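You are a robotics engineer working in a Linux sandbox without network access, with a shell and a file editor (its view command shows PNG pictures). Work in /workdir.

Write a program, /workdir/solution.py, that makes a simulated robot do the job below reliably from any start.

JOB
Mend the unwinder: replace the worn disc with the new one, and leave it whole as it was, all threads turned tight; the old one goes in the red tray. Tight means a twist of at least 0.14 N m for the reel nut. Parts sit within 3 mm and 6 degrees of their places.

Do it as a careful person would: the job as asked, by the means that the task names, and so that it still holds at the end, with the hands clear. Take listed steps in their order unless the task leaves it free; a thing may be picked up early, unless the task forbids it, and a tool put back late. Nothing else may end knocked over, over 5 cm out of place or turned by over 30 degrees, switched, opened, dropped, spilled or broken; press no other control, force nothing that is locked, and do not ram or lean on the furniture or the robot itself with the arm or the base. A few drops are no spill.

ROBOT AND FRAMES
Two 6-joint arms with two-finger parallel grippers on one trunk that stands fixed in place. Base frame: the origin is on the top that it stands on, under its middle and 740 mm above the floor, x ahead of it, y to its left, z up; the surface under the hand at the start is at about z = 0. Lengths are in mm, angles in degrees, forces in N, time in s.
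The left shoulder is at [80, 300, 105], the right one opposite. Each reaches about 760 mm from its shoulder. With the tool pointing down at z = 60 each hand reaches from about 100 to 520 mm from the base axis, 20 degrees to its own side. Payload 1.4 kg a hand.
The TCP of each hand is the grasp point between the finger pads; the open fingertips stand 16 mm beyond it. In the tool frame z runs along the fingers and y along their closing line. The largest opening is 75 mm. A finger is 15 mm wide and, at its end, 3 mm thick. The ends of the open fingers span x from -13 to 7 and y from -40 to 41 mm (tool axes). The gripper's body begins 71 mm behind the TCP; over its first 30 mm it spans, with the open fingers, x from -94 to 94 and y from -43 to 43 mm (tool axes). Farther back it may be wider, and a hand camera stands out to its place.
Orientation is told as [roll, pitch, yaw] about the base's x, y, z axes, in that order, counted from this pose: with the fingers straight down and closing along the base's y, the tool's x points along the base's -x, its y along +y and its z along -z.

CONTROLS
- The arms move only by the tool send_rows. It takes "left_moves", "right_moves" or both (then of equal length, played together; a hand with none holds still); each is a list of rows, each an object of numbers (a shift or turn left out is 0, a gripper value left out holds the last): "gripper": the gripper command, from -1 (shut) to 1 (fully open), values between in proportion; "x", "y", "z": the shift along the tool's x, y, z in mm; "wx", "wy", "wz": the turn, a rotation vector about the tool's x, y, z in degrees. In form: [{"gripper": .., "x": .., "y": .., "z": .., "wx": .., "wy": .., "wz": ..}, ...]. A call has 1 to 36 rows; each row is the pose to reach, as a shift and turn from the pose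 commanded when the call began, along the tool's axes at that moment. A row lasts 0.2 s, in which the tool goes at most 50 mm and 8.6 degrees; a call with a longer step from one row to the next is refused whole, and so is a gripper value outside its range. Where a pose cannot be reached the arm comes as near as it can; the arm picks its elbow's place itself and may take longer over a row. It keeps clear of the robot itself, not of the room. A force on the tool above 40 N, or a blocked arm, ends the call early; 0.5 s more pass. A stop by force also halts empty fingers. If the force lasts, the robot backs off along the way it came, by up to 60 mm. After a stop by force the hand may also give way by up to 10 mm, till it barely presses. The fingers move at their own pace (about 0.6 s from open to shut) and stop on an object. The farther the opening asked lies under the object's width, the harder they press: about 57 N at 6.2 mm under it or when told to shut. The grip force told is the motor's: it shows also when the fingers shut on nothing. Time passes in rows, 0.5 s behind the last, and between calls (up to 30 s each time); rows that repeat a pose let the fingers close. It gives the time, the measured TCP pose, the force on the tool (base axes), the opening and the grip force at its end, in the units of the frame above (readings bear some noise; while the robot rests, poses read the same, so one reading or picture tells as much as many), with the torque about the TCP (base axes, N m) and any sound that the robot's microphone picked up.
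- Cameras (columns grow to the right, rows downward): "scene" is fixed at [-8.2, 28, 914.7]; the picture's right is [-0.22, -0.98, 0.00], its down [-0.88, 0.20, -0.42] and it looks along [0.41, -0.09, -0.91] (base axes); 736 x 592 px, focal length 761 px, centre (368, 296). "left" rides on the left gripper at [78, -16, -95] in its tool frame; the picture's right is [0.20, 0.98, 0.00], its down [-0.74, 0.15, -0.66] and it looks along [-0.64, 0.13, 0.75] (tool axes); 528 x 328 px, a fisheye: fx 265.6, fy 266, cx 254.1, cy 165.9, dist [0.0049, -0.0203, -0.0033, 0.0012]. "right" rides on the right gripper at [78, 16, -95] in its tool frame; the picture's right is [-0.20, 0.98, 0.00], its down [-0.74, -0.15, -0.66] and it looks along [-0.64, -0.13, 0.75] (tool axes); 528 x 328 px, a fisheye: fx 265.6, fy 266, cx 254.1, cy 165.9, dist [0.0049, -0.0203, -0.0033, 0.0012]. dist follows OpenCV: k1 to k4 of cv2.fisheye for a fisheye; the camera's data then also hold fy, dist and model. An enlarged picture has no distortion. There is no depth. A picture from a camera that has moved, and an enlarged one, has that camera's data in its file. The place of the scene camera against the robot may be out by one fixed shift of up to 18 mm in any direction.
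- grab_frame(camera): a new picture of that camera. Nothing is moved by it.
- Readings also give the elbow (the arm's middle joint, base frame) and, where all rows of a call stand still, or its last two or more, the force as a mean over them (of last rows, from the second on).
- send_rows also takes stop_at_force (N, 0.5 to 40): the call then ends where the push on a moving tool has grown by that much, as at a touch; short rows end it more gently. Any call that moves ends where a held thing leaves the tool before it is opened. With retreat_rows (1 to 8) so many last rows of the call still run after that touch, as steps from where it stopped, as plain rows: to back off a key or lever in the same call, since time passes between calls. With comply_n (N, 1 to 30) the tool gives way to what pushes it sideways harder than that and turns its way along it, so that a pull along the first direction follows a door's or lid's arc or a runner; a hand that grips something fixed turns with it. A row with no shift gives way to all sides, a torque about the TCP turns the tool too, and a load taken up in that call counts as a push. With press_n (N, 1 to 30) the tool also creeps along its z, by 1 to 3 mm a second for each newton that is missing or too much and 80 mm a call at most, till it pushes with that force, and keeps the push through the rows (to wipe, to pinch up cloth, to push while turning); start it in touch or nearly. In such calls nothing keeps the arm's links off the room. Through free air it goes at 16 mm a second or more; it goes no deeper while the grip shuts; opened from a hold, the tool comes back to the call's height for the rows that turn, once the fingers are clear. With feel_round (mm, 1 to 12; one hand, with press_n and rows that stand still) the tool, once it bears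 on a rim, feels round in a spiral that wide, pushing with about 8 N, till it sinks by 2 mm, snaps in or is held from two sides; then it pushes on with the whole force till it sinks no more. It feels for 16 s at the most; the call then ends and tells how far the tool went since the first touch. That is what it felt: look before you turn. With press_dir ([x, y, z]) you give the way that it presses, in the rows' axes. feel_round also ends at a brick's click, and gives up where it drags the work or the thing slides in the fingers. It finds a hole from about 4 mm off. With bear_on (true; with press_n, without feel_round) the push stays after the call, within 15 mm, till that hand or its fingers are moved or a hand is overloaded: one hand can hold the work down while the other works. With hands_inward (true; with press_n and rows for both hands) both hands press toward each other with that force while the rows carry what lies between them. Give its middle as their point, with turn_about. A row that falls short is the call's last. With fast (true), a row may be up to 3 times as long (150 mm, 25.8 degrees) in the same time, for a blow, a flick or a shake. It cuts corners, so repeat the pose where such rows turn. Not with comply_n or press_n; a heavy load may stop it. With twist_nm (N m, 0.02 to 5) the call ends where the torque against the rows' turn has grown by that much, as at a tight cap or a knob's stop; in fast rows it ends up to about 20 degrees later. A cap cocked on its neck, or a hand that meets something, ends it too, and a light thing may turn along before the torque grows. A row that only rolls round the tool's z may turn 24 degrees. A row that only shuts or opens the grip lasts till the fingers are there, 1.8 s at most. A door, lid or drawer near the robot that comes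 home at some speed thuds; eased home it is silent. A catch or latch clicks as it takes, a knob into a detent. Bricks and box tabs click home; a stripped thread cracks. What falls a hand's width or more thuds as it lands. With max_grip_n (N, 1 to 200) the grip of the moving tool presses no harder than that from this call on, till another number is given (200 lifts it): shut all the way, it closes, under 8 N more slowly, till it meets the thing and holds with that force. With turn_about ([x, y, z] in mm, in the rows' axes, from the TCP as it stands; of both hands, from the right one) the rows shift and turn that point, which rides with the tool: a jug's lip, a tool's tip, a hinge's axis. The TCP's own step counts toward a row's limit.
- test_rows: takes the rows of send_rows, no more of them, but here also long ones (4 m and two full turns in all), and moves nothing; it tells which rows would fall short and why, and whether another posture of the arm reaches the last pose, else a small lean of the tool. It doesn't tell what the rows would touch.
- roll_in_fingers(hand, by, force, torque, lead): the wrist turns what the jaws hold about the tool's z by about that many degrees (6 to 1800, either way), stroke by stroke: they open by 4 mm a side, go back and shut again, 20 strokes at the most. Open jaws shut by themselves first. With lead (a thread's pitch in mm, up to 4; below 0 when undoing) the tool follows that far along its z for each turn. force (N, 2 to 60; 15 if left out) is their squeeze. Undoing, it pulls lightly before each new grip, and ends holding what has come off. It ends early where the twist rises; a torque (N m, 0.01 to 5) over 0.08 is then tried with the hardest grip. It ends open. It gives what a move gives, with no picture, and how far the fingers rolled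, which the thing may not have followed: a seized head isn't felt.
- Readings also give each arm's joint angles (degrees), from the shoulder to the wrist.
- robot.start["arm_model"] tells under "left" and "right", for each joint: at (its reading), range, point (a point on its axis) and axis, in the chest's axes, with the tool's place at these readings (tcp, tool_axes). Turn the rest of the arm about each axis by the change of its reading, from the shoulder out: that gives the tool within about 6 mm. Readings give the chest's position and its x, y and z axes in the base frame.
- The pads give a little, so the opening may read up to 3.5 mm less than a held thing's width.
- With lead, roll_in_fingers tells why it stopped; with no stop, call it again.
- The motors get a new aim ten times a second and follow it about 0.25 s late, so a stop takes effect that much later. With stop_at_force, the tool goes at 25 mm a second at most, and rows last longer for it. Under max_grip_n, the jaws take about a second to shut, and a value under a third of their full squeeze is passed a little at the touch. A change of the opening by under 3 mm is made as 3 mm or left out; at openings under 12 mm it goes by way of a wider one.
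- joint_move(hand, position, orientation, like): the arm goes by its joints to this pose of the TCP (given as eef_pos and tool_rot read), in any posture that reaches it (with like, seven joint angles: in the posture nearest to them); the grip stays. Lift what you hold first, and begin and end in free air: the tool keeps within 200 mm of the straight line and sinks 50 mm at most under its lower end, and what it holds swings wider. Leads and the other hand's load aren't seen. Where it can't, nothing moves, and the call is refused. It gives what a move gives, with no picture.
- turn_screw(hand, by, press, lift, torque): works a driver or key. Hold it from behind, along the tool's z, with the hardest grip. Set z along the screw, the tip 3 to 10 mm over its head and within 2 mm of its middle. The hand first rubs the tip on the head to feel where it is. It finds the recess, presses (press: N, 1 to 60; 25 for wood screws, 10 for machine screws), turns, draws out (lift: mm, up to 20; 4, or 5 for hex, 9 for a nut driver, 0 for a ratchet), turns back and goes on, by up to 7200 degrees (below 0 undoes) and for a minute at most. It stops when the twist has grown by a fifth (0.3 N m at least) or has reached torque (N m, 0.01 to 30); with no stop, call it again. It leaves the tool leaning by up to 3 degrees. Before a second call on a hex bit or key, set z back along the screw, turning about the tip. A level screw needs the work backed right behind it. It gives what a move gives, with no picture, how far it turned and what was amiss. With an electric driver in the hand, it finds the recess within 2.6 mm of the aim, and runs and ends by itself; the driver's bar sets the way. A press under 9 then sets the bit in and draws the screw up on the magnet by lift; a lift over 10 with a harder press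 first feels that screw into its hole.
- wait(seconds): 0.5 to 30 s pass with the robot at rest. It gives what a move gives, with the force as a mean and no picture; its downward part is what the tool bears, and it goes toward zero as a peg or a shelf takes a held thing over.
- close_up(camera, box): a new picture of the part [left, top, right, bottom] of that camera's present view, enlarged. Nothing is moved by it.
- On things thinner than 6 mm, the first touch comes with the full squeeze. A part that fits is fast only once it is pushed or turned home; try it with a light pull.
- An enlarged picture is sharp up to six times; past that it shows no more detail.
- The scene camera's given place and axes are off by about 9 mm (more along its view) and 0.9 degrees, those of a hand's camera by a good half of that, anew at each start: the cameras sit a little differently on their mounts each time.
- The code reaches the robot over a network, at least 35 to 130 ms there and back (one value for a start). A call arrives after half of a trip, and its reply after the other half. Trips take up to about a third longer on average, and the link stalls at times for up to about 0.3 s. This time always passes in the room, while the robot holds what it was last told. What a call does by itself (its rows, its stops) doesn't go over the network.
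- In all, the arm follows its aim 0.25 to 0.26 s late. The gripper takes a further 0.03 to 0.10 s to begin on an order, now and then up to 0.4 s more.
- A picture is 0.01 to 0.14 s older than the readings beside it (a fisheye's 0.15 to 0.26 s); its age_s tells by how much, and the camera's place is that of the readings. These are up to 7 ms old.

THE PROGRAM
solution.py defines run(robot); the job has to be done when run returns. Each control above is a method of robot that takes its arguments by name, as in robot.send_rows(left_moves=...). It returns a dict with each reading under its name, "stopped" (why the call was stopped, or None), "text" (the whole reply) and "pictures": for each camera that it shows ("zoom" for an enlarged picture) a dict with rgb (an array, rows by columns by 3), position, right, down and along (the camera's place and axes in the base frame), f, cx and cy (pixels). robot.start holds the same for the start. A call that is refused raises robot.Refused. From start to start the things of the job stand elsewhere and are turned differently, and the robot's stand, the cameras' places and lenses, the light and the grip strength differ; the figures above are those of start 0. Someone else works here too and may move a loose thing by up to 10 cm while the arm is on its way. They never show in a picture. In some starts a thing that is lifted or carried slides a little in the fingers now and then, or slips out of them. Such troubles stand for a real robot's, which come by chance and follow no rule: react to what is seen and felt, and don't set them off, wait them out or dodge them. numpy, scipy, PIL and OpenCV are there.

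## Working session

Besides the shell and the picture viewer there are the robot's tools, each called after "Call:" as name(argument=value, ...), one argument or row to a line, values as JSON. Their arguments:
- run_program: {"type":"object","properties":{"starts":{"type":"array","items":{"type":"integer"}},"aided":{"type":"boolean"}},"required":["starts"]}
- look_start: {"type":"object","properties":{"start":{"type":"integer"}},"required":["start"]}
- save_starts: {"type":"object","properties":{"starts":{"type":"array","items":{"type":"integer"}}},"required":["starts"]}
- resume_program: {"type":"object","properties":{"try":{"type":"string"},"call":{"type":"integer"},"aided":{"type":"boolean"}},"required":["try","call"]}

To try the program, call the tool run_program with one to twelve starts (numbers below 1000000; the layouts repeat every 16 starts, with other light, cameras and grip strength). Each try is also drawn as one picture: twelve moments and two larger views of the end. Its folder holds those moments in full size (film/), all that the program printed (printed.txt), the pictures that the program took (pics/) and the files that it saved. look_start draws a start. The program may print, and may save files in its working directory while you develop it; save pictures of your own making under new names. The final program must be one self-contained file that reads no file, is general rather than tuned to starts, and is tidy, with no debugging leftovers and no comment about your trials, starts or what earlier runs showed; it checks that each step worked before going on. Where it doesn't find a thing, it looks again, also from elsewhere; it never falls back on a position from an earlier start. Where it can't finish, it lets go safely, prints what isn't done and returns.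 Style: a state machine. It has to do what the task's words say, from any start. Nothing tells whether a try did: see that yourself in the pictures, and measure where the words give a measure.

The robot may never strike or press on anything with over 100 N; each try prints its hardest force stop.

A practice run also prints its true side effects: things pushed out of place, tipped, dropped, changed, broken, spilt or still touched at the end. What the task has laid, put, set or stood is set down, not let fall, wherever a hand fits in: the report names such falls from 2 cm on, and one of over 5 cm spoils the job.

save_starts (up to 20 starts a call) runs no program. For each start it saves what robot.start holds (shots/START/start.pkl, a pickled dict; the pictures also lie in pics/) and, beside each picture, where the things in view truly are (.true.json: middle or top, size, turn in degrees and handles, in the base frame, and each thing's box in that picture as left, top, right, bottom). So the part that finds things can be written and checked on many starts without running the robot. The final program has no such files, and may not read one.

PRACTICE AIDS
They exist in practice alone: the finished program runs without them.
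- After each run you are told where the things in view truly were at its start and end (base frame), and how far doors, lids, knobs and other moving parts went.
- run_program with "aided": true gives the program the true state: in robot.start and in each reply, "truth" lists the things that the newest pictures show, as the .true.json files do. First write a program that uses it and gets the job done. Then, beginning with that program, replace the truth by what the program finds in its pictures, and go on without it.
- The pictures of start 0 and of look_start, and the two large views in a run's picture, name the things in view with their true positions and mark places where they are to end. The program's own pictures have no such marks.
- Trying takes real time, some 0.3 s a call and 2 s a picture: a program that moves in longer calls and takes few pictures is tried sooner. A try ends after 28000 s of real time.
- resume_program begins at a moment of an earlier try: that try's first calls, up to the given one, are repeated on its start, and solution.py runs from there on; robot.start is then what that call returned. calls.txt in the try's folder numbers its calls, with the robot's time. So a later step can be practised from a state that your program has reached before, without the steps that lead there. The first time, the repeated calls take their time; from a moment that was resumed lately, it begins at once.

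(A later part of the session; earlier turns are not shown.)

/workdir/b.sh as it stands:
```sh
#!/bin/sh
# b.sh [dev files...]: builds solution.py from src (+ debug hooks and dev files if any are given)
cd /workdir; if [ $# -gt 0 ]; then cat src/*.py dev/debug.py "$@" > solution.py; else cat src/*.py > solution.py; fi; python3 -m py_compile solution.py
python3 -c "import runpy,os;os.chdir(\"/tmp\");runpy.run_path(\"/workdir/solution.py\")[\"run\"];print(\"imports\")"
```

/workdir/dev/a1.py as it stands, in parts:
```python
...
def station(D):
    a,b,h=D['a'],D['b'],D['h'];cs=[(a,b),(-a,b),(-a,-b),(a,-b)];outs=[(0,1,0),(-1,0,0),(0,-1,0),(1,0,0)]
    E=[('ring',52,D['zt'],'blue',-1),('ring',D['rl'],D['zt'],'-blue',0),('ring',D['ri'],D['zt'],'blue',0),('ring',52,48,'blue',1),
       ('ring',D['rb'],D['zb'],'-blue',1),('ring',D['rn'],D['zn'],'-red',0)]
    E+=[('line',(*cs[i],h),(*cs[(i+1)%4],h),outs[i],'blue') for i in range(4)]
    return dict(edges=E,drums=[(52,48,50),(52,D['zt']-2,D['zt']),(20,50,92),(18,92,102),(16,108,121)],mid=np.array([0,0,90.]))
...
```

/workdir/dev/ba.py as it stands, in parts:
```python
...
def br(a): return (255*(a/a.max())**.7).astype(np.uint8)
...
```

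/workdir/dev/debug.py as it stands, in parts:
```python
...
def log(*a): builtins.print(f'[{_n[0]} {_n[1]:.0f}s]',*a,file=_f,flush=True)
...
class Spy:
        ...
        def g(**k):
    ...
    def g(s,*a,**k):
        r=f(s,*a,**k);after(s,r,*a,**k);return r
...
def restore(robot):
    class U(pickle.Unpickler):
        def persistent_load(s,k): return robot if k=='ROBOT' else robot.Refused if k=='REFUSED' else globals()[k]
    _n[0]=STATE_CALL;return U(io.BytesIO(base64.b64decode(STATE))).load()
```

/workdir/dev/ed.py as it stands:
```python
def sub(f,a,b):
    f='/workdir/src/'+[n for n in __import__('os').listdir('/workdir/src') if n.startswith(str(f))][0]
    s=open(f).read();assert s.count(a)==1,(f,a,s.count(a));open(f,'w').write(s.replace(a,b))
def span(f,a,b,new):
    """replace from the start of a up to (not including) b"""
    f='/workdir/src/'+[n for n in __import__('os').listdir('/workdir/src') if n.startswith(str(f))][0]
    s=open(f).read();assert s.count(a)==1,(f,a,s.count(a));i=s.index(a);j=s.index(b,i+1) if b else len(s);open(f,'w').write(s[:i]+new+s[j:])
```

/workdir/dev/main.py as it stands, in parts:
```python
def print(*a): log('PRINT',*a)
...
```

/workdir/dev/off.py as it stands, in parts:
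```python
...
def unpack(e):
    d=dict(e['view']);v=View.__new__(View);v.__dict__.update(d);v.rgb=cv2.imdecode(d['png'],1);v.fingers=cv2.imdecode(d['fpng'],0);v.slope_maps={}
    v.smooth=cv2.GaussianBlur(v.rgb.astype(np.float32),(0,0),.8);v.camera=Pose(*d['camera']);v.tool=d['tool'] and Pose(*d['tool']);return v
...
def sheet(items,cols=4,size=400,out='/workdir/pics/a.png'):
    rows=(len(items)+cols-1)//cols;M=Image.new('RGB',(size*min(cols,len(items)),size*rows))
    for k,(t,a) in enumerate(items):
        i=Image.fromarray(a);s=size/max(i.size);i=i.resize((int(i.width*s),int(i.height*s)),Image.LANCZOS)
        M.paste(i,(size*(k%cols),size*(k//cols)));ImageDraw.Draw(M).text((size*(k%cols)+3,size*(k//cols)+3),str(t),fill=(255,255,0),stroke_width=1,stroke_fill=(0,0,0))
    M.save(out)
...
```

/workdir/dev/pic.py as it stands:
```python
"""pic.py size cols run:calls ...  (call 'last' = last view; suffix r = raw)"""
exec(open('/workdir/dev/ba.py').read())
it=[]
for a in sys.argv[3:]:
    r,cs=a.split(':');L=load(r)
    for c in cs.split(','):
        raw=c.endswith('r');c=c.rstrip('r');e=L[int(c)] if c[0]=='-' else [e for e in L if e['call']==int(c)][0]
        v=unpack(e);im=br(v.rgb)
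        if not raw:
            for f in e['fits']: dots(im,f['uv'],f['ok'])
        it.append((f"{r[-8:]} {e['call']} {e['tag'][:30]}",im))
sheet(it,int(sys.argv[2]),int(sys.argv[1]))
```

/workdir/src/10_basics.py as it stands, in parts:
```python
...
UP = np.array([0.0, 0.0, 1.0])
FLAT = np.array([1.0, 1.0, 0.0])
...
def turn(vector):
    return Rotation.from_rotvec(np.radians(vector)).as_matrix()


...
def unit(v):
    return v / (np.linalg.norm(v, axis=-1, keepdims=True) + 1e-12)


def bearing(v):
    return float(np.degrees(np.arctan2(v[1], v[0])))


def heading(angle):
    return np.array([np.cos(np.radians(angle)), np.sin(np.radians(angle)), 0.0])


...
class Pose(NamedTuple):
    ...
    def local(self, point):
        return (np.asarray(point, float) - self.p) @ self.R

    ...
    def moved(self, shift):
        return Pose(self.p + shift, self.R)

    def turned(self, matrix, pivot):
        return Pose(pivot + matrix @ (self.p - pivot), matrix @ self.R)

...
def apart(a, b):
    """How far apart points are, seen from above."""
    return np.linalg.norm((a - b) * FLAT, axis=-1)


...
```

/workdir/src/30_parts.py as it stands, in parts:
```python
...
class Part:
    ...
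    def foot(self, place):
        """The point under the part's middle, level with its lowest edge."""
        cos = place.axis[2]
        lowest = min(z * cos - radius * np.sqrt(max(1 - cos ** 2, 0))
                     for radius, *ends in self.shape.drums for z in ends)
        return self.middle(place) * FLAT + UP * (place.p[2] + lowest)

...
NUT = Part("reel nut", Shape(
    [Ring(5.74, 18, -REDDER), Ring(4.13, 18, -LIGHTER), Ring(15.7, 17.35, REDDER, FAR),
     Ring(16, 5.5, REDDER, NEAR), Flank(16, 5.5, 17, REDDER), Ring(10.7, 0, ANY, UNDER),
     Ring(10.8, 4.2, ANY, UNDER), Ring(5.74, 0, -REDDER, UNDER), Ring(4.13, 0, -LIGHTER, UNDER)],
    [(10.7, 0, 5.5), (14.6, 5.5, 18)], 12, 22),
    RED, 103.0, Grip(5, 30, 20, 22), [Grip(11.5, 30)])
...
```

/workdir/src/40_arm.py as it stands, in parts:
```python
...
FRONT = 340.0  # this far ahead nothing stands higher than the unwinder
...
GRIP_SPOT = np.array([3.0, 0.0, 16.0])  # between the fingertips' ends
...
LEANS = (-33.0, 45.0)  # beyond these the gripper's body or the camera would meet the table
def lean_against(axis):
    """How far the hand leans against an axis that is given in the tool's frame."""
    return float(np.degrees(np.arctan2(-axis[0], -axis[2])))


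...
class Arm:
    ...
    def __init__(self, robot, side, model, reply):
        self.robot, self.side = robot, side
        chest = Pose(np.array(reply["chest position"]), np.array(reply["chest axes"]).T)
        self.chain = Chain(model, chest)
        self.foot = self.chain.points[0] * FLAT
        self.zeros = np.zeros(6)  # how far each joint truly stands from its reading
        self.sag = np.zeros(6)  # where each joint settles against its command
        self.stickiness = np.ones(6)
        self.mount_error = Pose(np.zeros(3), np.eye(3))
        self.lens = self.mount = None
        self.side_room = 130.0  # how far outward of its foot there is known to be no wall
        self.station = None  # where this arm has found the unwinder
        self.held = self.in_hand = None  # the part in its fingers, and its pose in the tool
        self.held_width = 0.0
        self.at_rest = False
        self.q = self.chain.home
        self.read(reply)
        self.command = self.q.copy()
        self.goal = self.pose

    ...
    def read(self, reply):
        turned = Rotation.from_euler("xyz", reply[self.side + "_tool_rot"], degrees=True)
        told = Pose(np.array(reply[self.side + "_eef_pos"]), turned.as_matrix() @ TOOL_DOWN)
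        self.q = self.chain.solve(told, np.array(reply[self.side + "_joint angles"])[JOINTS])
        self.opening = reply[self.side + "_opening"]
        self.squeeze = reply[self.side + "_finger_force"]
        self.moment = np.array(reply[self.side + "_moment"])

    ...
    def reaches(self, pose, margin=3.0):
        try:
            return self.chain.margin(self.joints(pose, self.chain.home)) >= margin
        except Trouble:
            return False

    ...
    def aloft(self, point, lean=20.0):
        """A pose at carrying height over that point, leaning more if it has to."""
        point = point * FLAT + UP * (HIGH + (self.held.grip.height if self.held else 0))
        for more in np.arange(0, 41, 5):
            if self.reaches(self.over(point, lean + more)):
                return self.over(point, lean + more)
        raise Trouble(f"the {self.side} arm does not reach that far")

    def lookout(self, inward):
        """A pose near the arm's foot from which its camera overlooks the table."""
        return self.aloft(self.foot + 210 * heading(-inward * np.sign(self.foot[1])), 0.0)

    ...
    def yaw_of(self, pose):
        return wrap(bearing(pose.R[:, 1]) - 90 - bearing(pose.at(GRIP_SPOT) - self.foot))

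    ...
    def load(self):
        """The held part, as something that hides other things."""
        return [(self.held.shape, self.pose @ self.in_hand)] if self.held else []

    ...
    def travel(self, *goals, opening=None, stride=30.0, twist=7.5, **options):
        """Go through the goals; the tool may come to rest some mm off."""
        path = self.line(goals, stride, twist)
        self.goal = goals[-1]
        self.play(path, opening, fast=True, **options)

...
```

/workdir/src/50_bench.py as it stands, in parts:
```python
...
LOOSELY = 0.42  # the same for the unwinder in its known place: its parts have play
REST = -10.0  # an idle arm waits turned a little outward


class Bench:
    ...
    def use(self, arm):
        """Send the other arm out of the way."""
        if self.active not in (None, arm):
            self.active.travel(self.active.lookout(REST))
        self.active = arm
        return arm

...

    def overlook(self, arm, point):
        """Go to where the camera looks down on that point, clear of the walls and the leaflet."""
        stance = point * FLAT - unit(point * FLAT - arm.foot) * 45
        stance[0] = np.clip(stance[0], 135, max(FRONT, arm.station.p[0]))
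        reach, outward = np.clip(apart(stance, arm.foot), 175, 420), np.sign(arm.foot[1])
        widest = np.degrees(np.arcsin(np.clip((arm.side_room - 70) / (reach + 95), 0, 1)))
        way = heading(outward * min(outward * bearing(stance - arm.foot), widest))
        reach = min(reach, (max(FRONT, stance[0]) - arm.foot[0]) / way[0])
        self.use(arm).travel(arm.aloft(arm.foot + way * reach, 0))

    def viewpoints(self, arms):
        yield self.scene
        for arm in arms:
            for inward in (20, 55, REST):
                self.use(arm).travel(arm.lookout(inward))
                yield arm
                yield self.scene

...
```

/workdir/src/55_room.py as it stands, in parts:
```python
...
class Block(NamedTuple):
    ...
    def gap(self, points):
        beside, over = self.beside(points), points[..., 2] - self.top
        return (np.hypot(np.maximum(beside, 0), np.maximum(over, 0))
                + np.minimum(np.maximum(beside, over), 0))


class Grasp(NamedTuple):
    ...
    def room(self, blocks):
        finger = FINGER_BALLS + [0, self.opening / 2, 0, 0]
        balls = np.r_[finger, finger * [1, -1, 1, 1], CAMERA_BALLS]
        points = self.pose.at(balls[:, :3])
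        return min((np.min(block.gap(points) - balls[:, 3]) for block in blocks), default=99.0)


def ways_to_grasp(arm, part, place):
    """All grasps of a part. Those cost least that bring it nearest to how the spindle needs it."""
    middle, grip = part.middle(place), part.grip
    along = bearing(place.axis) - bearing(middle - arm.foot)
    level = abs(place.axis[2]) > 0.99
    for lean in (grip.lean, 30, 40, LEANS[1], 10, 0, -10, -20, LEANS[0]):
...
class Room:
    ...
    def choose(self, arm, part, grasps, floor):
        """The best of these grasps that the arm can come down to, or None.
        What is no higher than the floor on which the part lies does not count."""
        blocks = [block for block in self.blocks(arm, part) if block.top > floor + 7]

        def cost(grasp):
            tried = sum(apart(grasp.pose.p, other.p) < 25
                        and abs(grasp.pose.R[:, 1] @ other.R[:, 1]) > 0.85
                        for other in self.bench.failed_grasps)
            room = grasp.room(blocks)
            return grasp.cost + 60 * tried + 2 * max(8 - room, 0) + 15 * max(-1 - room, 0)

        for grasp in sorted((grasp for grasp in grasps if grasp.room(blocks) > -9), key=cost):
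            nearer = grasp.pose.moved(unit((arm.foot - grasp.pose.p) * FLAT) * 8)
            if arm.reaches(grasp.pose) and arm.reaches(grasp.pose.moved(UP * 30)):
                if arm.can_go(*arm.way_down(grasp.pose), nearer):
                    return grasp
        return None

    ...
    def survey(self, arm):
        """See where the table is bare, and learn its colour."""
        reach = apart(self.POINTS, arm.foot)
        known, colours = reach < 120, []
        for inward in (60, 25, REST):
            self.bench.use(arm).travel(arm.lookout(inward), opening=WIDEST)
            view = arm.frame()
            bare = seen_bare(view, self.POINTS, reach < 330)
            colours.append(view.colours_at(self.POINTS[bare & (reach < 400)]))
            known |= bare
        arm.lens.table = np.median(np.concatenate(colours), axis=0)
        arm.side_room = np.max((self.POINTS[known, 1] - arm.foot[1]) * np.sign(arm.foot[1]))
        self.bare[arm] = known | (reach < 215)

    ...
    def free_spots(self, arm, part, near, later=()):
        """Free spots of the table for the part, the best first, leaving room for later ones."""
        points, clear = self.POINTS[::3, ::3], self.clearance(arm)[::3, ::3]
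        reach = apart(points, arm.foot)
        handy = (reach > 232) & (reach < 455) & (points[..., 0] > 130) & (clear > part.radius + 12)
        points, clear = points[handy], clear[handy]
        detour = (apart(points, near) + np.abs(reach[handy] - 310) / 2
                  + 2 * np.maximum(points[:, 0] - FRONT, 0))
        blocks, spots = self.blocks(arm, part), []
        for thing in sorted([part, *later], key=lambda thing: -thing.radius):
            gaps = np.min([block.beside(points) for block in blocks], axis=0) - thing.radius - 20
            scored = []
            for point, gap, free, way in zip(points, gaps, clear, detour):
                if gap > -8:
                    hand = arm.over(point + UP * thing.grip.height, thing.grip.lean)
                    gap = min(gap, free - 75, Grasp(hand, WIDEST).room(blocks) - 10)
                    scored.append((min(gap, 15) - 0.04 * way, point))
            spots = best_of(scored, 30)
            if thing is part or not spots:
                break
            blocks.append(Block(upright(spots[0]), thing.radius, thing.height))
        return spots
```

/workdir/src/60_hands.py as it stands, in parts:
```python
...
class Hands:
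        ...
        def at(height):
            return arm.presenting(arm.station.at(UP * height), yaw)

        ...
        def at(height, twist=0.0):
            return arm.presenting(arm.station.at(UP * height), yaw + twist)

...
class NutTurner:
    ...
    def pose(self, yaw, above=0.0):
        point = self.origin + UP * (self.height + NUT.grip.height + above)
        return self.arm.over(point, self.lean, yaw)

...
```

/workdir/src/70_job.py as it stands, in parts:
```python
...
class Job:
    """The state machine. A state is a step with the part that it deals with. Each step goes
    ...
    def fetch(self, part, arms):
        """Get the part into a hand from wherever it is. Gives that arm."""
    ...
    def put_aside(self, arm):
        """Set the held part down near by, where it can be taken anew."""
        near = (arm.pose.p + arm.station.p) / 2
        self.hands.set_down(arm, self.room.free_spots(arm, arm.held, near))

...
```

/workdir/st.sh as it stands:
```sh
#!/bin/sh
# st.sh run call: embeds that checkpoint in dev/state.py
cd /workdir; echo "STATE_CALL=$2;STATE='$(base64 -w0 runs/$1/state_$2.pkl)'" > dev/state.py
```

```bash
cd /workdir && cat > dev/sideroom.py <<'E'
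import glob,re,pickle,sys
src=''.join(open(f).read() for f in sorted(glob.glob('/workdir/src/*.py')));exec(src)
class U(pickle.Unpickler):
    def persistent_load(s,k): return None if k=='ROBOT' else Exception if k=='REFUSED' else globals()[k]
def job(r):
    fs=sorted(glob.glob(r+'/state_*.pkl'),key=lambda f:int(re.findall(r'state_(\d+)',f)[0]));return U(open(fs[-1],'rb')).load()
if __name__=='__main__':
  out={}
  for r in sorted(glob.glob('/workdir/runs/02[3689]_start*')):
    try: j=job(r)
    except Exception as e: print(r,e);continue
    n=int(r.split('start')[1]);out.setdefault(n%16,[]).append((n,[round(a.side_room) for a in j.bench.arms]))
  for k in sorted(out): print(k,out[k])
E
python3 dev/sideroom.py
```

```text
0 [(48, [365, 400]), (64, [365, 400]), (80, [365, 400])]
1 [(49, [395, 270]), (65, [395, 275])]
2 [(50, [395, 400]), (66, [395, 375])]
3 [(51, [305, 400]), (67, [310, 400])]
4 [(52, [365, 400]), (68, [365, 400])]
5 [(53, [395, 400]), (69, [395, 400]), (85, [395, 400])]
6 [(54, [255, 400]), (70, [260, 400])]
7 [(55, [305, 400]), (71, [305, 400])]
8 [(56, [210, 400]), (72, [395, 400])]
9 [(57, [395, 400]), (73, [395, 400])]
10 [(58, [395, 355]), (74, [395, 355])]
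11 [(59, [260, 400]), (75, [265, 400])]
12 [(60, [260, 400]), (76, [260, 400])]
13 [(61, [315, 400]), (77, [315, 400])]
14 [(62, [365, 400]), (78, [375, 400])]
15 [(47, [395, 265]), (63, [395, 265])]
```

```bash
cd /workdir && python3 - <<'E'
exec(open('/workdir/dev/ba.py').read())
L=load('029_start85')
it=[(f"{e['call']} {e['side']} {e['tag'][:20]}",br(unpack(e).rgb)) for e in L if e['call']<150 and ('survey' in e['tag'].split('<')[0] and e['side']=='left')]
it=it[-1:]+[(f"{e['call']} {e['side']}",br(unpack(e).rgb)) for e in L if e['side']=='scene'][:1]
sheet(it,2,600)
E
```

```text
(no output)
```

View /workdir/pics/a.png

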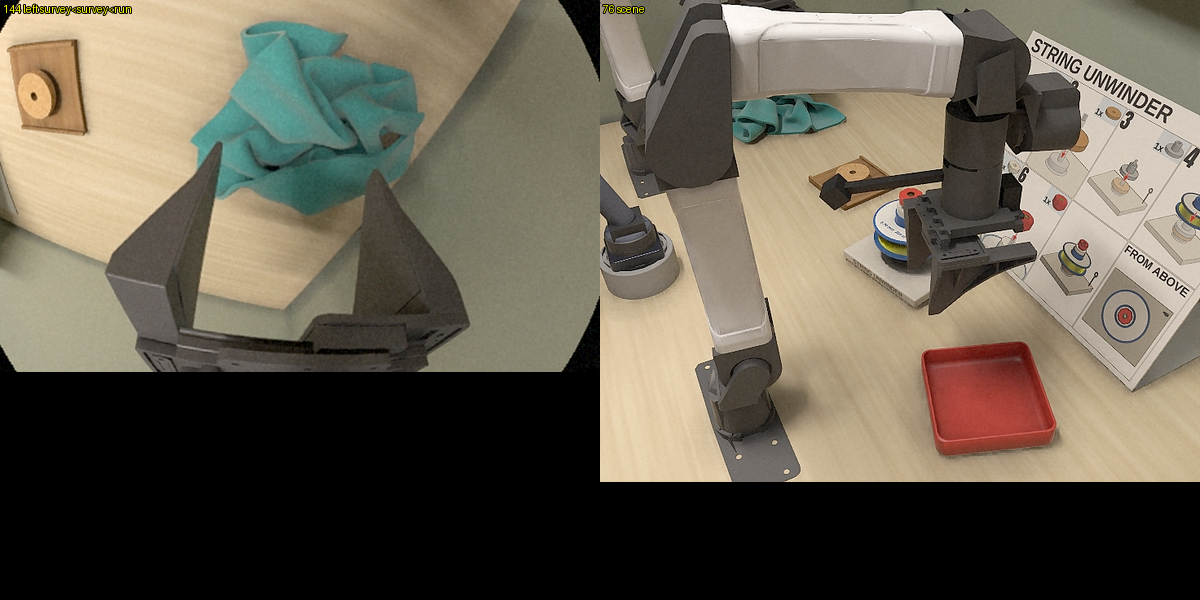

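```bash
cd /workdir && cp -r src src_bak_029 && python3 - <<'E'
exec(open('dev/ed.py').read())
sub(40,'''        self.side_room = 130.0  # how far outward of its foot there is known to be no wall
''','')
sub(55,'''        arm.side_room = np.max((self.POINTS[known, 1] - arm.foot[1]) * np.sign(arm.foot[1]))
''','')
sub(50,'''REST = -10.0  # an idle arm waits turned a little outward
''','''REST = -10.0  # an idle arm waits turned a little outward
SIDE_ROOM = 130.0  # to look, a wrist goes no farther outward of its foot: a wall may be near
''')
span(50,'    def overlook(self','    def viewpoints(','''    def overlook(self, arm, point):
        """Go to where the camera looks down on that point, clear of the walls and the leaflet."""
        stance = point * FLAT - unit(point * FLAT - arm.foot) * 45
        stance[0] = np.clip(stance[0], 135, max(FRONT, arm.station.p[0]))
        reach, outward = np.clip(apart(stance, arm.foot), 175, 420), np.sign(arm.foot[1])
        lean = np.clip((apart(point, arm.foot) - 200) / 4, -20, 0)
        widest = np.degrees(np.arcsin(SIDE_ROOM / (reach + 95 - 4 * lean)))
        way = heading(outward * min(outward * bearing(stance - arm.foot), widest))
        reach = min(reach, (max(FRONT, stance[0]) - arm.foot[0]) / way[0])
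        self.use(arm).travel(arm.aloft(arm.foot + way * reach, lean))

''')
sub(55,'''        return min((np.min(block.gap(points) - balls[:, 3]) for block in blocks), default=99.0)
''','''        return min((np.min(block.gap(points) - balls[:, 3]) for block in blocks), default=99.0)

    def straddles(self, tray):
        """Whether the tray's wall would come between the fingers."""
        tips = tray.local(self.pose.at(GRIP_SPOT + np.outer([-1, 1], [0, self.opening / 2, 0])))
        inside = np.abs(tips[:, :2]).max(axis=1) < 60
        return inside[0] != inside[1] and tips[:, 2].min() < 30
''')
sub(55,'''                        and abs(grasp.pose.R[:, 1] @ other.R[:, 1]) > 0.85''','''                        and grasp.pose.R[:, 1] @ other.R[:, 1] > 0.85''')
sub(55,'''        for grasp in sorted((grasp for grasp in grasps if grasp.room(blocks) > -9), key=cost):
''','''        possible = [grasp for grasp in grasps
                    if grasp.room(blocks) > -9 and not grasp.straddles(self.bench.tray)]
        for grasp in sorted(possible, key=cost):
''')
E
cat dev/ed.py; sed -n '/def overlook/,/def search/p' src/50_bench.py; grep STATE runs/029_start85/log.txt | head -12; grep STATE runs/029_start77/log.txt | sed -n 8,16p; python3 dev/lint.py
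```

```text
def sub(f,a,b):
    f='/workdir/src/'+[n for n in __import__('os').listdir('/workdir/src') if n.startswith(str(f))][0]
    s=open(f).read();assert s.count(a)==1,(f,a,s.count(a));open(f,'w').write(s.replace(a,b))
def span(f,a,b,new):
    """replace from the start of a up to (not including) b"""
    f='/workdir/src/'+[n for n in __import__('os').listdir('/workdir/src') if n.startswith(str(f))][0]
    s=open(f).read();assert s.count(a)==1,(f,a,s.count(a));i=s.index(a);j=s.index(b,i+1) if b else len(s);open(f,'w').write(s[:i]+new+s[j:])
    def overlook(self, arm, point):
        """Go to where the camera looks down on that point, clear of the walls and the leaflet."""
        stance = point * FLAT - unit(point * FLAT - arm.foot) * 45
        stance[0] = np.clip(stance[0], 135, max(FRONT, arm.station.p[0]))
        reach, outward = np.clip(apart(stance, arm.foot), 175, 420), np.sign(arm.foot[1])
        lean = np.clip((apart(point, arm.foot) - 200) / 4, -20, 0)
        widest = np.degrees(np.arcsin(SIDE_ROOM / (reach + 95 - 4 * lean)))
        way = heading(outward * min(outward * bearing(stance - arm.foot), widest))
        reach = min(reach, (max(FRONT, stance[0]) - arm.foot[0]) / way[0])
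        self.use(arm).travel(arm.aloft(arm.foot + way * reach, lean))

    def viewpoints(self, arms):
        yield self.scene
        for arm in arms:
            for inward in (20, 55, REST):
                self.use(arm).travel(arm.lookout(inward))
                yield arm
                yield self.scene

    def search(self, name, shape, level, arms, genuine=lambda view, pose: True):
[0 0s] STATE calibrate_cameras  real 0
[75 65s] STATE calibrate_arms  real 60
[123 157s] STATE survey  real 167
[148 179s] STATE unscrew reel nut real 193
[286 391s] STATE recover  real 658
[292 397s] STATE unscrew reel nut real 662
[303 415s] STATE park reel nut real 695
[331 465s] STATE recover  real 767
[337 471s] STATE park reel nut real 772
[564 898s] STATE recover  real 1244
[570 904s] STATE park reel nut real 1248
[795 1330s] STATE recover  real 1693
[314 452s] STATE park centring bush real 943
[352 509s] STATE park reel real 999
[388 556s] STATE park reel hub real 1048
[425 604s] STATE discard worn disc real 1103
[446 634s] STATE recover  real 1136
[452 640s] STATE discard worn disc real 1140
[469 665s] STATE recover  real 1173
[474 675s] STATE discard worn disc real 1180
[535 742s] STATE recover  real 1292
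```

```bash
cd /workdir && ./st.sh 029_start85 337 && echo "STOP_AFTER=1;MAX_CALLS=900" > dev/opt1.py && ./b.sh dev/opt1.py dev/state.py dev/main.py
```

```text
imports
```

Call:
resume_program(
  try="029_start85",
  call=337,
  aided=true,
)

```text
start 85: the program ran to its end; ended at 1051 s after 309 calls; force stops 0; side effects: none; picture: runs/030_start85/film.png
truly, at the start (base frame, mm): unwinder base middle [351.0, -148.0, 59.0], turned -73.0 degrees; new disc middle [358.0, 78.0, 21.0], turned 101.0 degrees; string reel middle [351.0, -148.0, 70.0], turned -73.0 degrees; centring bush middle [351.0, -148.0, 93.0], turned -73.0 degrees; reel nut middle [351.0, -148.0, 112.0], turned -73.0 degrees; red tray top [311.0, -410.0, 4.0], turned 70.0 degrees; towel middle [305.0, 379.0, 22.0], its own corners [[214.0, 362.0, 4.0], [268.0, 428.0, 4.0], [254.0, 463.0, 13.0], [434.0, 288.0, 10.0]], 25% lying open; unwinder leaflet middle [557.0, -260.0, 133.0], turned -87.0 degrees; red tray middle [311.0, -410.0, 15.0], turned -110.0 degrees; spares board middle [358.0, 78.0, 8.0], turned -79.0 degrees
truly, at the end (base frame, mm): unwinder base middle [351.0, -148.0, 59.0], turned -73.0 degrees; new disc middle [358.0, 78.0, 21.0], turned 101.0 degrees; string reel middle [352.0, -147.0, 70.0], turned -76.0 degrees; centring bush middle [352.0, -148.0, 93.0], turned -73.0 degrees; reel nut middle [164.0, -282.0, 15.0], turned -159.0 degrees; red tray top [311.0, -410.0, 4.0], turned 70.0 degrees; red tray middle [311.0, -410.0, 15.0], turned -110.0 degrees; unwinder leaflet middle [557.0, -260.0, 133.0], turned -87.0 degrees; spares board middle [358.0, 78.0, 8.0], turned -79.0 degrees; red t-shirt middle [317.0, -744.0, 32.0],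 its own corners (two of the hem, then the upper outer ends) [[396.0, -740.0, 1.0], [324.0, -748.0, 1.0], [268.0, -646.0, 1.0], [372.0, -821.0, 1.0]], the middle of its top edge [233.0, -722.0, 5.0], 21% lying open
```

```bash
cd /workdir; tail -3 runs/030_start85/log.txt | cut -c1-200; grep -E "EXAM|PRINT" runs/030_start85/log.txt | grep -v None | cut -c1-160; grep -c EXAM runs/030_start85/log.txt;  grep -B4 -E "EXAM r reel nut \[ ?(110|220)\. -(330|220)" runs/030_start85/log.txt | grep -E "EXAM|see" | cut -c1-120 | head -14
```

```text
[646 1051s]   TRUE reel nut [164.0, -282.0, 15.0] [32.0, 32.0, 18.0] yaw -159.0 tilt 90 [-6.0, 36.0]
[646 1051s] PRINT The unwinder is mended, its nut is done up to 0.00 N m and the worn disc is in the red tray.
[646 1051s] END real 1300
[643 1044s] EXAM l reel nut [ 110. -330.] -> (array([ 166.5, -283.7,   15.7]), 91, 111)
[646 1051s] EXAM l reel nut [ 166.5 -283.7] -> (array([ 166.2, -284. ,   15.3]), 92, 111)
[646 1051s] PRINT The unwinder is mended, its nut is done up to 0.00 N m and the worn disc is in the red tray.
88
[361 511s]   see examine<find_missing<park q=0.34 n=198 at [ 484.6 -218.7   38.3] off [ 45.8 -10.6  18.2] [89.2 14.8 -6.
[361 511s] EXAM r reel nut [ 440. -220.] -> None
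[364 520s]   see examine<find_missing<park q=0.84 n=92 at [ 253.4 -393.5  -29. ] off [ 43.6 -67.2 -43.8] [22.  61.   0.1
[364 520s] EXAM r reel nut [ 220. -330.] -> None
[367 530s]   see examine<find_missing<park q=0.76 n=25 at [ 160.5 -296.5   15.8] off [-63.4 -65.6  -7.5] [-99.6 -37.4  -
[367 530s] EXAM r reel nut [ 220. -220.] -> None
[396 603s]   see examine<find_missing<park q=0.54 n=121 at [ 568.9 -212.2   27.5] off [ 9.7  7.3 -0.2] [   4.4 -129.8   
[396 603s] EXAM r reel nut [ 550. -220.] -> None
[399 612s]   see examine<find_missing<park q=0.39 n=56 at [ 163.1 -284.4   20.8] off [56.4 37.3 -7.2] [113.4  68.1  -9.7
[399 612s] EXAM r reel nut [ 110. -330.] -> None
[402 619s]   see examine<find_missing<park q=0.90 n=21 at [ 163.6 -295.2   10.9] off [ 49.3 -65.  -13.5] [-104.4  -39.9 
[402 619s] EXAM r reel nut [ 110. -220.] -> None
```

```bash
cd /workdir && python3 dev/pic.py 280 4 030_start85:364,367,399,402; sed -n '/^def comb/,/^def /p;/^def scan/,/^def /p' src/20_vision.py | head -80
```

```text
def comb(view, shape, tint, postures, reach, others=()):
    """Sights, the best first, of a shape within reach of where these postures put it."""
    def closer(pose):
        middle = pose.at(UP * shape.middle)
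        near = square_grid(2 * step, step / 3) @ view.camera.R[:, :2].T
        tipped = [slide(view, shape, pose.turned(turn(tip), middle), near, step / 2, others)
                  for tip in square_grid(14, 7) @ pose.R[:, :2].T]
        return [locate(view, shape, start, 15, 15, others) for start in best_of(tipped, 1) + [pose]]

    step = shape.extent / 10
    shifts = square_grid(reach, step) @ np.eye(3)[:2]
    mask = cv2.erode(tint.matches(view, view.smooth).astype(np.uint8), round_brush(2))
    if not np.any(mask > view.fingers):
        return []
    tinted = view.only(cv2.dilate(mask, round_brush(3 + int(2 * step * view.scale(postures[0].p)))))
    scored = [slide(tinted, shape, pose, shifts, step) for pose in postures]
    sights = [sight for pose in best_of(scored, 6) for sight in closer(pose)]
    best = max(sights, key=lambda sight: sight.evidence).pose
    for axis in (UP, -UP, -best.axis):
        R = swing(UP, axis)
        sights += closer(Pose(best.at(UP * shape.middle) - R[:, 2] * shape.middle, R))
    return sorted(sights, key=lambda sight: -sight.evidence)


TILE = 100.0
TABLE_TILES = [np.array([x, y, 0.0]) for x in np.arange(100, 601, TILE)
               for y in np.arange(-600, 601, TILE)]


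def scan(view, shape, postures):
def scan(view, shape, postures):
    """The likeliest poses of a shape anywhere on the table, in one of these postures."""
    step = float(np.clip(shape.extent / 14, 2.5, 5.0))
    shifts = square_grid(TILE / 2, step) @ np.eye(3)[:2]
    scored = [slide(view, shape, posture.moved(tile), shifts, step)
              for tile in TABLE_TILES if view.inside(view.project(tile), -20)
              for posture in postures]
    likely = []
    for pose in best_of(scored, 40):
        if all(apart(pose.p, other.p) > 25 for other in likely):
            likely.append(pose)
    return likely[:3]
```

View /workdir/pics/a.png

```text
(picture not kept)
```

```bash
cd /workdir && python3 - <<'E'
exec(open('dev/ed.py').read())
s=open('src/50_bench.py').read()
if 'lean = np.clip((apart' in s:
    sub(50,'''        lean = np.clip((apart(point, arm.foot) - 200) / 4, -20, 0)
        widest = np.degrees(np.arcsin(SIDE_ROOM / (reach + 95 - 4 * lean)))
''','''        widest = np.degrees(np.arcsin(SIDE_ROOM / (reach + 95)))
''')
    sub(50,'arm.foot + way * reach, lean))','arm.foot + way * reach, 0))')
E
cat > /tmp/t.py <<'E'
__name__='x'
exec(open('/workdir/dev/sideroom.py').read())
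j=job('/workdir/runs/030_start85');b=j.bench;pl=b.loose[NUT]
for arm in b.arms:
    print(arm.side,[(round(lean_against(UP@g.pose.R)),round(arm.yaw_of(g.pose)),round(g.cost)) for g in ways_to_grasp(arm,NUT,pl) if arm.reaches(g.pose) and arm.reaches(g.pose.moved(UP*30))])
E
python3 /tmp/t.py; ls runs/030_start85/*.pkl
```

```text
left [(40, 11, 55), (45, 11, 50)]
right [(20, 100, 112), (20, -82, 81), (20, 12, 130), (30, -81, 71), (30, 12, 131), (40, 12, 132), (45, 12, 132), (10, 101, 102), (10, -83, 91), (10, 12, 131), (0, 101, 92), (0, -83, 101), (0, 12, 132), (-10, 102, 82), (-10, -84, 111), (-10, 12, 133), (-20, 102, 72), (-20, -84, 121), (-20, 12, 134), (-33, 102, 59), (-33, -84, 134), (-33, 12, 135)]
runs/030_start85/log.pkl
runs/030_start85/state_337.pkl
runs/030_start85/state_343.pkl
runs/030_start85/state_646.pkl
```

```bash
cd /workdir && ./st.sh 030_start85 646 && cat > dev/t_pick.py <<'E'
def _try(s,part):
    s.put_aside(s.fetch(part,[s.main,s.helper]))
Job.trial=_try
def run(robot):
    robot=Spy(robot);job=restore(robot);job.states=[(job.trial,NUT)]
    try: job.run()
    except SystemExit: pass
    log('END')
E
echo "MAX_CALLS=900" > dev/opt1.py; ./b.sh dev/opt1.py dev/state.py dev/main.py dev/t_pick.py
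```

```text
imports
```

Call:
resume_program(
  try="030_start85",
  call=646,
  aided=true,
)

```text
start 85: the program ran to its end; ended at 1508 s after 255 calls; force stops 0; side effects: none; picture: runs/031_start85/film.png
truly, at the start (base frame, mm): unwinder base middle [351.0, -148.0, 59.0], turned -73.0 degrees; new disc middle [358.0, 78.0, 21.0], turned 101.0 degrees; string reel middle [351.0, -148.0, 70.0], turned -73.0 degrees; centring bush middle [351.0, -148.0, 93.0], turned -73.0 degrees; reel nut middle [351.0, -148.0, 112.0], turned -73.0 degrees; red tray top [311.0, -410.0, 4.0], turned 70.0 degrees; towel middle [305.0, 379.0, 22.0], its own corners [[214.0, 362.0, 4.0], [268.0, 428.0, 4.0], [254.0, 463.0, 13.0], [434.0, 288.0, 10.0]], 25% lying open; unwinder leaflet middle [557.0, -260.0, 133.0], turned -87.0 degrees; red tray middle [311.0, -410.0, 15.0], turned -110.0 degrees; spares board middle [358.0, 78.0, 8.0], turned -79.0 degrees
truly, at the end (base frame, mm): unwinder base middle [351.0, -148.0, 59.0], turned -73.0 degrees; new disc middle [358.0, 78.0, 21.0], turned 101.0 degrees; string reel middle [352.0, -147.0, 70.0], turned -76.0 degrees; centring bush middle [352.0, -148.0, 93.0], turned -73.0 degrees; reel nut middle [164.0, -282.0, 15.0], turned -159.0 degrees; red tray top [311.0, -410.0, 4.0], turned 70.0 degrees; towel middle [305.0, 379.0, 22.0], its own corners [[214.0, 362.0, 4.0], [268.0, 428.0, 4.0], [254.0, 463.0, 13.0], [434.0, 288.0, 10.0]], 25% lying open; red tray middle [311.0, -410.0, 15.0], turned -110.0 degrees; unwinder leaflet middle [557.0, -260.0, 133.0], turned -87.0 degrees; spares board middle [358.0, 78.0, 8.0], turned -79.0 degrees; red t-shirt middle [317.0, -744.0, 32.0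], its own corners (two of the hem, then the upper outer ends) [[396.0, -740.0, 1.0], [324.0, -748.0, 1.0], [268.0, -646.0, 1.0], [372.0, -821.0, 1.0]], the middle of its top edge [233.0, -722.0, 5.0], 21% lying open
```

```bash
cd /workdir; grep -E "EXAM|PRINT|CHOSE|Error" runs/031_start85/log.txt | awk '/None/{n++; if(n>3) next} {print}' | cut -c1-150 | head -20; sed -n 1,14p runs/031_start85/calls.txt | tail -3; sed -n '647,660p' runs/031_start85/calls.txt | tr '\n' ';'
```

```text
[659 1055s]   CHOSE best_grasp<pick_up<fetch r yaw -84 lean -20 w 30 cost 121 at [ 164.7 -279.2   12. ]
[663 1060s] EXAM r reel nut [ 166.2 -284. ] -> None
[663 1060s] PRINT Trouble: the reel nut is not where it was.
[672 1074s] EXAM r reel nut [ 166.2 -284. ] -> None
[675 1082s] EXAM r reel nut [ 220. -330.] -> None
[901 1508s] Error TOO LONG
12 10.9 s send_rows
13 12.0 s wait
14 12.1 s close_up
647 1055.0 s send_rows;648 1055.2 s test_rows;649 1055.3 s test_rows;650 1055.5 s test_rows;651 1055.6 s test_rows;652 1055.7 s test_rows;653 1055.8 s test_rows;654 1055.9 s test_rows;655 1056.0 s test_rows;656 1056.1 s test_rows;657 1056.2 s test_rows;658 1056.4 s test_rows;659 1056.5 s test_rows;660 1057.7 s send_rows;
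```

```bash
cd /workdir && python3 - <<'E'
exec(open('dev/ed.py').read())
if 'side of the picture' not in open('src/50_bench.py').read():
  sub(50,'''        self.use(arm).travel(arm.aloft(arm.foot + way * reach, 0))
''','''        pose = arm.aloft(arm.foot + way * reach, 0)
        if apart(point, arm.foot) < 150:  # only the side of the picture reaches that near
            pose = pose.turned(turn(-UP * outward * 70), pose.p)
        self.use(arm).travel(pose)
''')
E
echo "MAX_CALLS=760" > dev/opt1.py; ./b.sh dev/opt1.py dev/state.py dev/main.py dev/t_pick.py
```

```text
imports
```

Call:
resume_program(
  try="030_start85",
  call=646,
  aided=true,
)

```text
start 85: the program ran to its end; ended at 1160 s after 106 calls; force stops 0; side effects: none; picture: runs/032_start85/film.png
truly, at the start (base frame, mm): unwinder base middle [351.0, -148.0, 59.0], turned -73.0 degrees; new disc middle [358.0, 78.0, 21.0], turned 101.0 degrees; string reel middle [351.0, -148.0, 70.0], turned -73.0 degrees; centring bush middle [351.0, -148.0, 93.0], turned -73.0 degrees; reel nut middle [351.0, -148.0, 112.0], turned -73.0 degrees; red tray top [311.0, -410.0, 4.0], turned 70.0 degrees; towel middle [305.0, 379.0, 22.0], its own corners [[214.0, 362.0, 4.0], [268.0, 428.0, 4.0], [254.0, 463.0, 13.0], [434.0, 288.0, 10.0]], 25% lying open; unwinder leaflet middle [557.0, -260.0, 133.0], turned -87.0 degrees; red tray middle [311.0, -410.0, 15.0], turned -110.0 degrees; spares board middle [358.0, 78.0, 8.0], turned -79.0 degrees
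truly, at the end (base frame, mm): unwinder base middle [351.0, -148.0, 59.0], turned -73.0 degrees; new disc middle [358.0, 78.0, 21.0], turned 101.0 degrees; string reel middle [351.0, -146.0, 70.0], turned -72.0 degrees; centring bush middle [351.0, -147.0, 93.0], turned -70.0 degrees; reel nut middle [363.0, -280.0, 15.0], turned -75.0 degrees; red tray top [313.0, -410.0, 4.0], turned 70.0 degrees; towel middle [305.0, 379.0, 22.0], its own corners [[214.0, 362.0, 4.0], [268.0, 428.0, 4.0], [254.0, 463.0, 13.0], [434.0, 288.0, 10.0]], 25% lying open; red tray middle [313.0, -410.0, 15.0], turned -110.0 degrees; unwinder leaflet middle [557.0, -260.0, 133.0], turned -87.0 degrees; spares board middle [358.0, 78.0, 8.0], turned -79.0 degrees
```

```bash
cd /workdir && grep -E "PRINT|TEXT" runs/032_start85/log.txt | cut -c1-130 | head -5; ./st.sh 029_start77 452 && echo "STOP_AFTER=1;MAX_CALLS=700" > dev/opt1.py && ./b.sh dev/opt1.py dev/state.py dev/main.py
```

```text
[683 1077s]   TEXT send_rows ["right hand out of reach, approached as far as the arm can: row 3 (row 3: the arm would meet the rob
[686 1080s]   TEXT send_rows ["right hand out of reach, approached as far as the arm can: row 3 (row 3: the arm would meet the rob
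[689 1090s] PRINT Trouble: the fingers do not get down to the reel nut.
[693 1095s]   TEXT send_rows ['right hand out of reach, approached as far as the arm can: row 5 (row 5: joint 4 at its end (1 is a
[734 1127s]   TEXT send_rows ['the right forearm leant on something, up to 4 N'] None
imports
```

```bash
cd /workdir && python3 - <<'E'
exec(open('dev/ed.py').read())
if 'wrists' not in open('src/55_room.py').read():
  sub(55,'''        blocks, spots = self.blocks(arm, part), []
''','''        lean = max(lean_against(arm.in_hand.axis), LEANS[0]) if arm.held else 0
        if lean < 0:  # the wrist will stand out toward the walls and the leaflet
            wrists = np.abs(points + unit(points - arm.foot) * (95 - 4 * lean))[:, :2]
            limits = [FRONT + 95, abs(arm.foot[1]) + SIDE_ROOM]
            detour += 4 * np.maximum(wrists - limits, 0).max(axis=1)
        blocks, spots = self.blocks(arm, part), []
''')
E
grep -n -A3 "^def unit" src/10_basics.py; cat > /tmp/t.py <<'E'
__name__='x'
exec(open('/workdir/dev/sideroom.py').read())
for r in ('030_start85','029_start73','029_start76','029_start72'):
  j=job('/workdir/runs/'+r);b=j.bench;arm=j.main
  for lean in (20,-70):
    arm.held=NUT;arm.in_hand=Pose(np.zeros(3),turn([0,180+lean,0]));print(r,arm.side,round(lean_against(arm.in_hand.axis)),j.room.free_spots(arm,NUT,(arm.station.p+arm.lookout(10).p)/2)[:3])
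E
python3 /tmp/t.py; ./b.sh dev/opt1.py dev/state.py dev/main.py
```

```text
47:def unit(v):
48-    return v / (np.linalg.norm(v, axis=-1, keepdims=True) + 1e-12)
49-
50-
030_start85 right 20 [array([ 360., -310.,    0.]), array([ 345., -310.,    0.]), array([ 375., -310.,    0.])]
030_start85 right -70 [array([ 180., -100.,    0.]), array([180., -85.,   0.]), array([195., -40.,   0.])]
029_start73 left 20 [array([300., 275.,   0.]), array([315., 275.,   0.]), array([240., 455.,   0.])]
029_start73 left -70 [array([135.,  80.,   0.]), array([135.,  65.,   0.]), array([300., 275.,   0.])]
029_start76 right 20 [array([ 375., -235.,    0.]), array([ 375., -220.,    0.]), array([ 390., -220.,    0.])]
029_start76 right -70 [array([ 375., -235.,    0.]), array([ 375., -220.,    0.]), array([ 390., -220.,    0.])]
029_start72 right 20 [array([ 330., -250.,    0.]), array([ 315., -265.,    0.]), array([ 330., -265.,    0.])]
029_start72 right -70 [array([ 315., -265.,    0.]), array([ 330., -250.,    0.]), array([ 330., -265.,    0.])]
imports
```

Call:
resume_program(
  try="029_start77",
  call=452,
  aided=true,
)

```text
start 77: the program ran to its end; ended at 731 s after 62 calls; force stops 0; side effects: rs worn was dropped, not set down; picture: runs/033_start77/film.png
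truly, at the start (base frame, mm): unwinder base middle [201.0, -72.0, 59.0], turned -126.0 degrees; new disc middle [344.0, 190.0, 21.0], turned 94.0 degrees; string reel middle [201.0, -72.0, 70.0], turned -126.0 degrees; centring bush middle [201.0, -72.0, 93.0], turned -126.0 degrees; reel nut middle [201.0, -72.0, 112.0], turned -126.0 degrees; red tray top [317.0, -301.0, 4.0], turned 77.0 degrees; red tray middle [317.0, -301.0, 15.0], turned -103.0 degrees; spares board middle [344.0, 190.0, 8.0], turned -86.0 degrees; towel middle [355.0, 479.0, 22.0], its own corners [[264.0, 462.0, 4.0], [318.0, 528.0, 4.0], [304.0, 563.0, 13.0], [484.0, 388.0, 10.0]], 25% lying open; unwinder leaflet middle [609.0, -130.0, 133.0], turned -89.0 degrees; red t-shirt middle [367.0, -644.0, 32.0], its own corners (two of the hem, then the upper outer ends) [[446.0, -640.0, 1.0], [374.0, -648.0, 1.0], [318.0, -546.0, 1.0], [422.0, -721.0, 1.0]], the middle of its top edge [283.0, -622.0, 5.0], 21% lying open
truly, at the end (base frame, mm): unwinder base middle [201.0, -72.0, 59.0], turned -126.0 degrees; new disc middle [344.0, 190.0, 21.0], turned 94.0 degrees; reel hub middle [329.0, 35.0, 16.0], turned -129.0 degrees; string reel middle [359.0, -159.0, 22.0], turned -164.0 degrees; centring bush middle [388.0, -53.0, 10.0], turned -148.0 degrees; reel nut middle [188.0, -559.0, 15.0], turned -98.0 degrees; worn disc middle [317.0, -301.0, 9.0], turned -144.0 degrees; red tray top [317.0, -301.0, 4.0], turned 77.0 degrees; red tray middle [317.0, -301.0, 15.0], turned -103.0 degrees; towel middle [355.0, 479.0, 22.0], its own corners [[264.0, 462.0, 4.0], [318.0, 528.0, 4.0], [304.0, 563.0, 13.0], [484.0, 388.0, 10.0]], 25% lying open; spares board middle [344.0, 190.0, 8.0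], turned -86.0 degrees; unwinder leaflet middle [609.0, -130.0, 133.0], turned -89.0 degrees; red t-shirt middle [367.0, -644.0, 31.0], its own corners (two of the hem, then the upper outer ends) [[446.0, -640.0, 1.0], [374.0, -648.0, 1.0], [318.0, -546.0, 1.0], [422.0, -721.0, 1.0]], the middle of its top edge [283.0, -622.0, 5.0], 20% lying open
```

```bash
cd /workdir && ./b.sh && python3 dev/lint.py; wc -l solution.py; grep -nE "open\(|truth|pickle|log\(|import |print\(|start ?[0-9]|TODO|debug" solution.py; awk 'length>100' solution.py | head; sed -n 1,45p solution.py; grep -n "#" src/20_vision.py | cut -c1-130
```

```text
imports
2042 solution.py
10:from contextlib import suppress
11:from copy import copy
12:from dataclasses import dataclass
13:from typing import NamedTuple
15:import cv2
16:import numpy as np
17:from scipy.optimize import least_squares
18:from scipy.spatial.transform import Rotation
187:            log = cv2.GaussianBlur(np.log(self.smooth + 12), (0, 0), 0.65 * blur) * np.float32(blur)
205:        red, green, blue = np.moveaxis(np.log((colours + 4) / (view.table + 4)), -1, 0)
340:        log = np.log(profile + 12)
1412:    log = np.log(view.colours(pixels) + 1)
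1856:                print(f"Trouble: {trouble}.")
1861:            print(f"The unwinder is mended, its nut is done up to {self.twist:.2f} N m "
1893:        print(f"Not done: {'; '.join(steps)}.")
"""Mend the string unwinder: swap its worn brake disc for the new one.

On the spindle sit, from below: disc, reel hub, reel, centring bush, reel nut.
The job is a state machine: find the things, calibrate both arms against the
unwinder, unscrew the nut, park the parts, put the worn disc in the red tray,
thread the new disc and the parts back on, screw the nut tight and inspect.

Lengths are in mm, angles in degrees, forces in N.
"""
from contextlib import suppress
from copy import copy
from dataclasses import dataclass
from typing import NamedTuple

import cv2
import numpy as np
from scipy.optimize import least_squares
from scipy.spatial.transform import Rotation

UP = np.array([0.0, 0.0, 1.0])
FLAT = np.array([1.0, 1.0, 0.0])
TOOL_DOWN = np.diag([-1.0, 1.0, -1.0])


class Trouble(Exception):
    """A step did not work out."""


class Impasse(Trouble):
    """A trouble that is not worth many more tries."""


# ---------------------------------------------------------------- geometry

def turn(vector):
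    return Rotation.from_rotvec(np.radians(vector)).as_matrix()


def turn_vector(matrix):
    return np.degrees(Rotation.from_matrix(matrix).as_rotvec())


def length(v):
    return float(np.linalg.norm(v))

3:# ---------------------------------------------------------------- pictures
9:        self.table = table  # the table's colour, as this camera sees it
103:# Which way the logarithm of the colour changes from outside an edge to inside it.
251:    quality: float  # the share of the visible outline that met an edge
253:    weakest: float = 0.0  # the same share for the direction of edge that fared worst
```

```bash
cd /workdir && cat src/*.py | cmp - solution.py && echo final-build && cp solution.py final_v1.py && ls runs | tail -3
```

```text
final-build
031_start85
032_start85
033_start77
```

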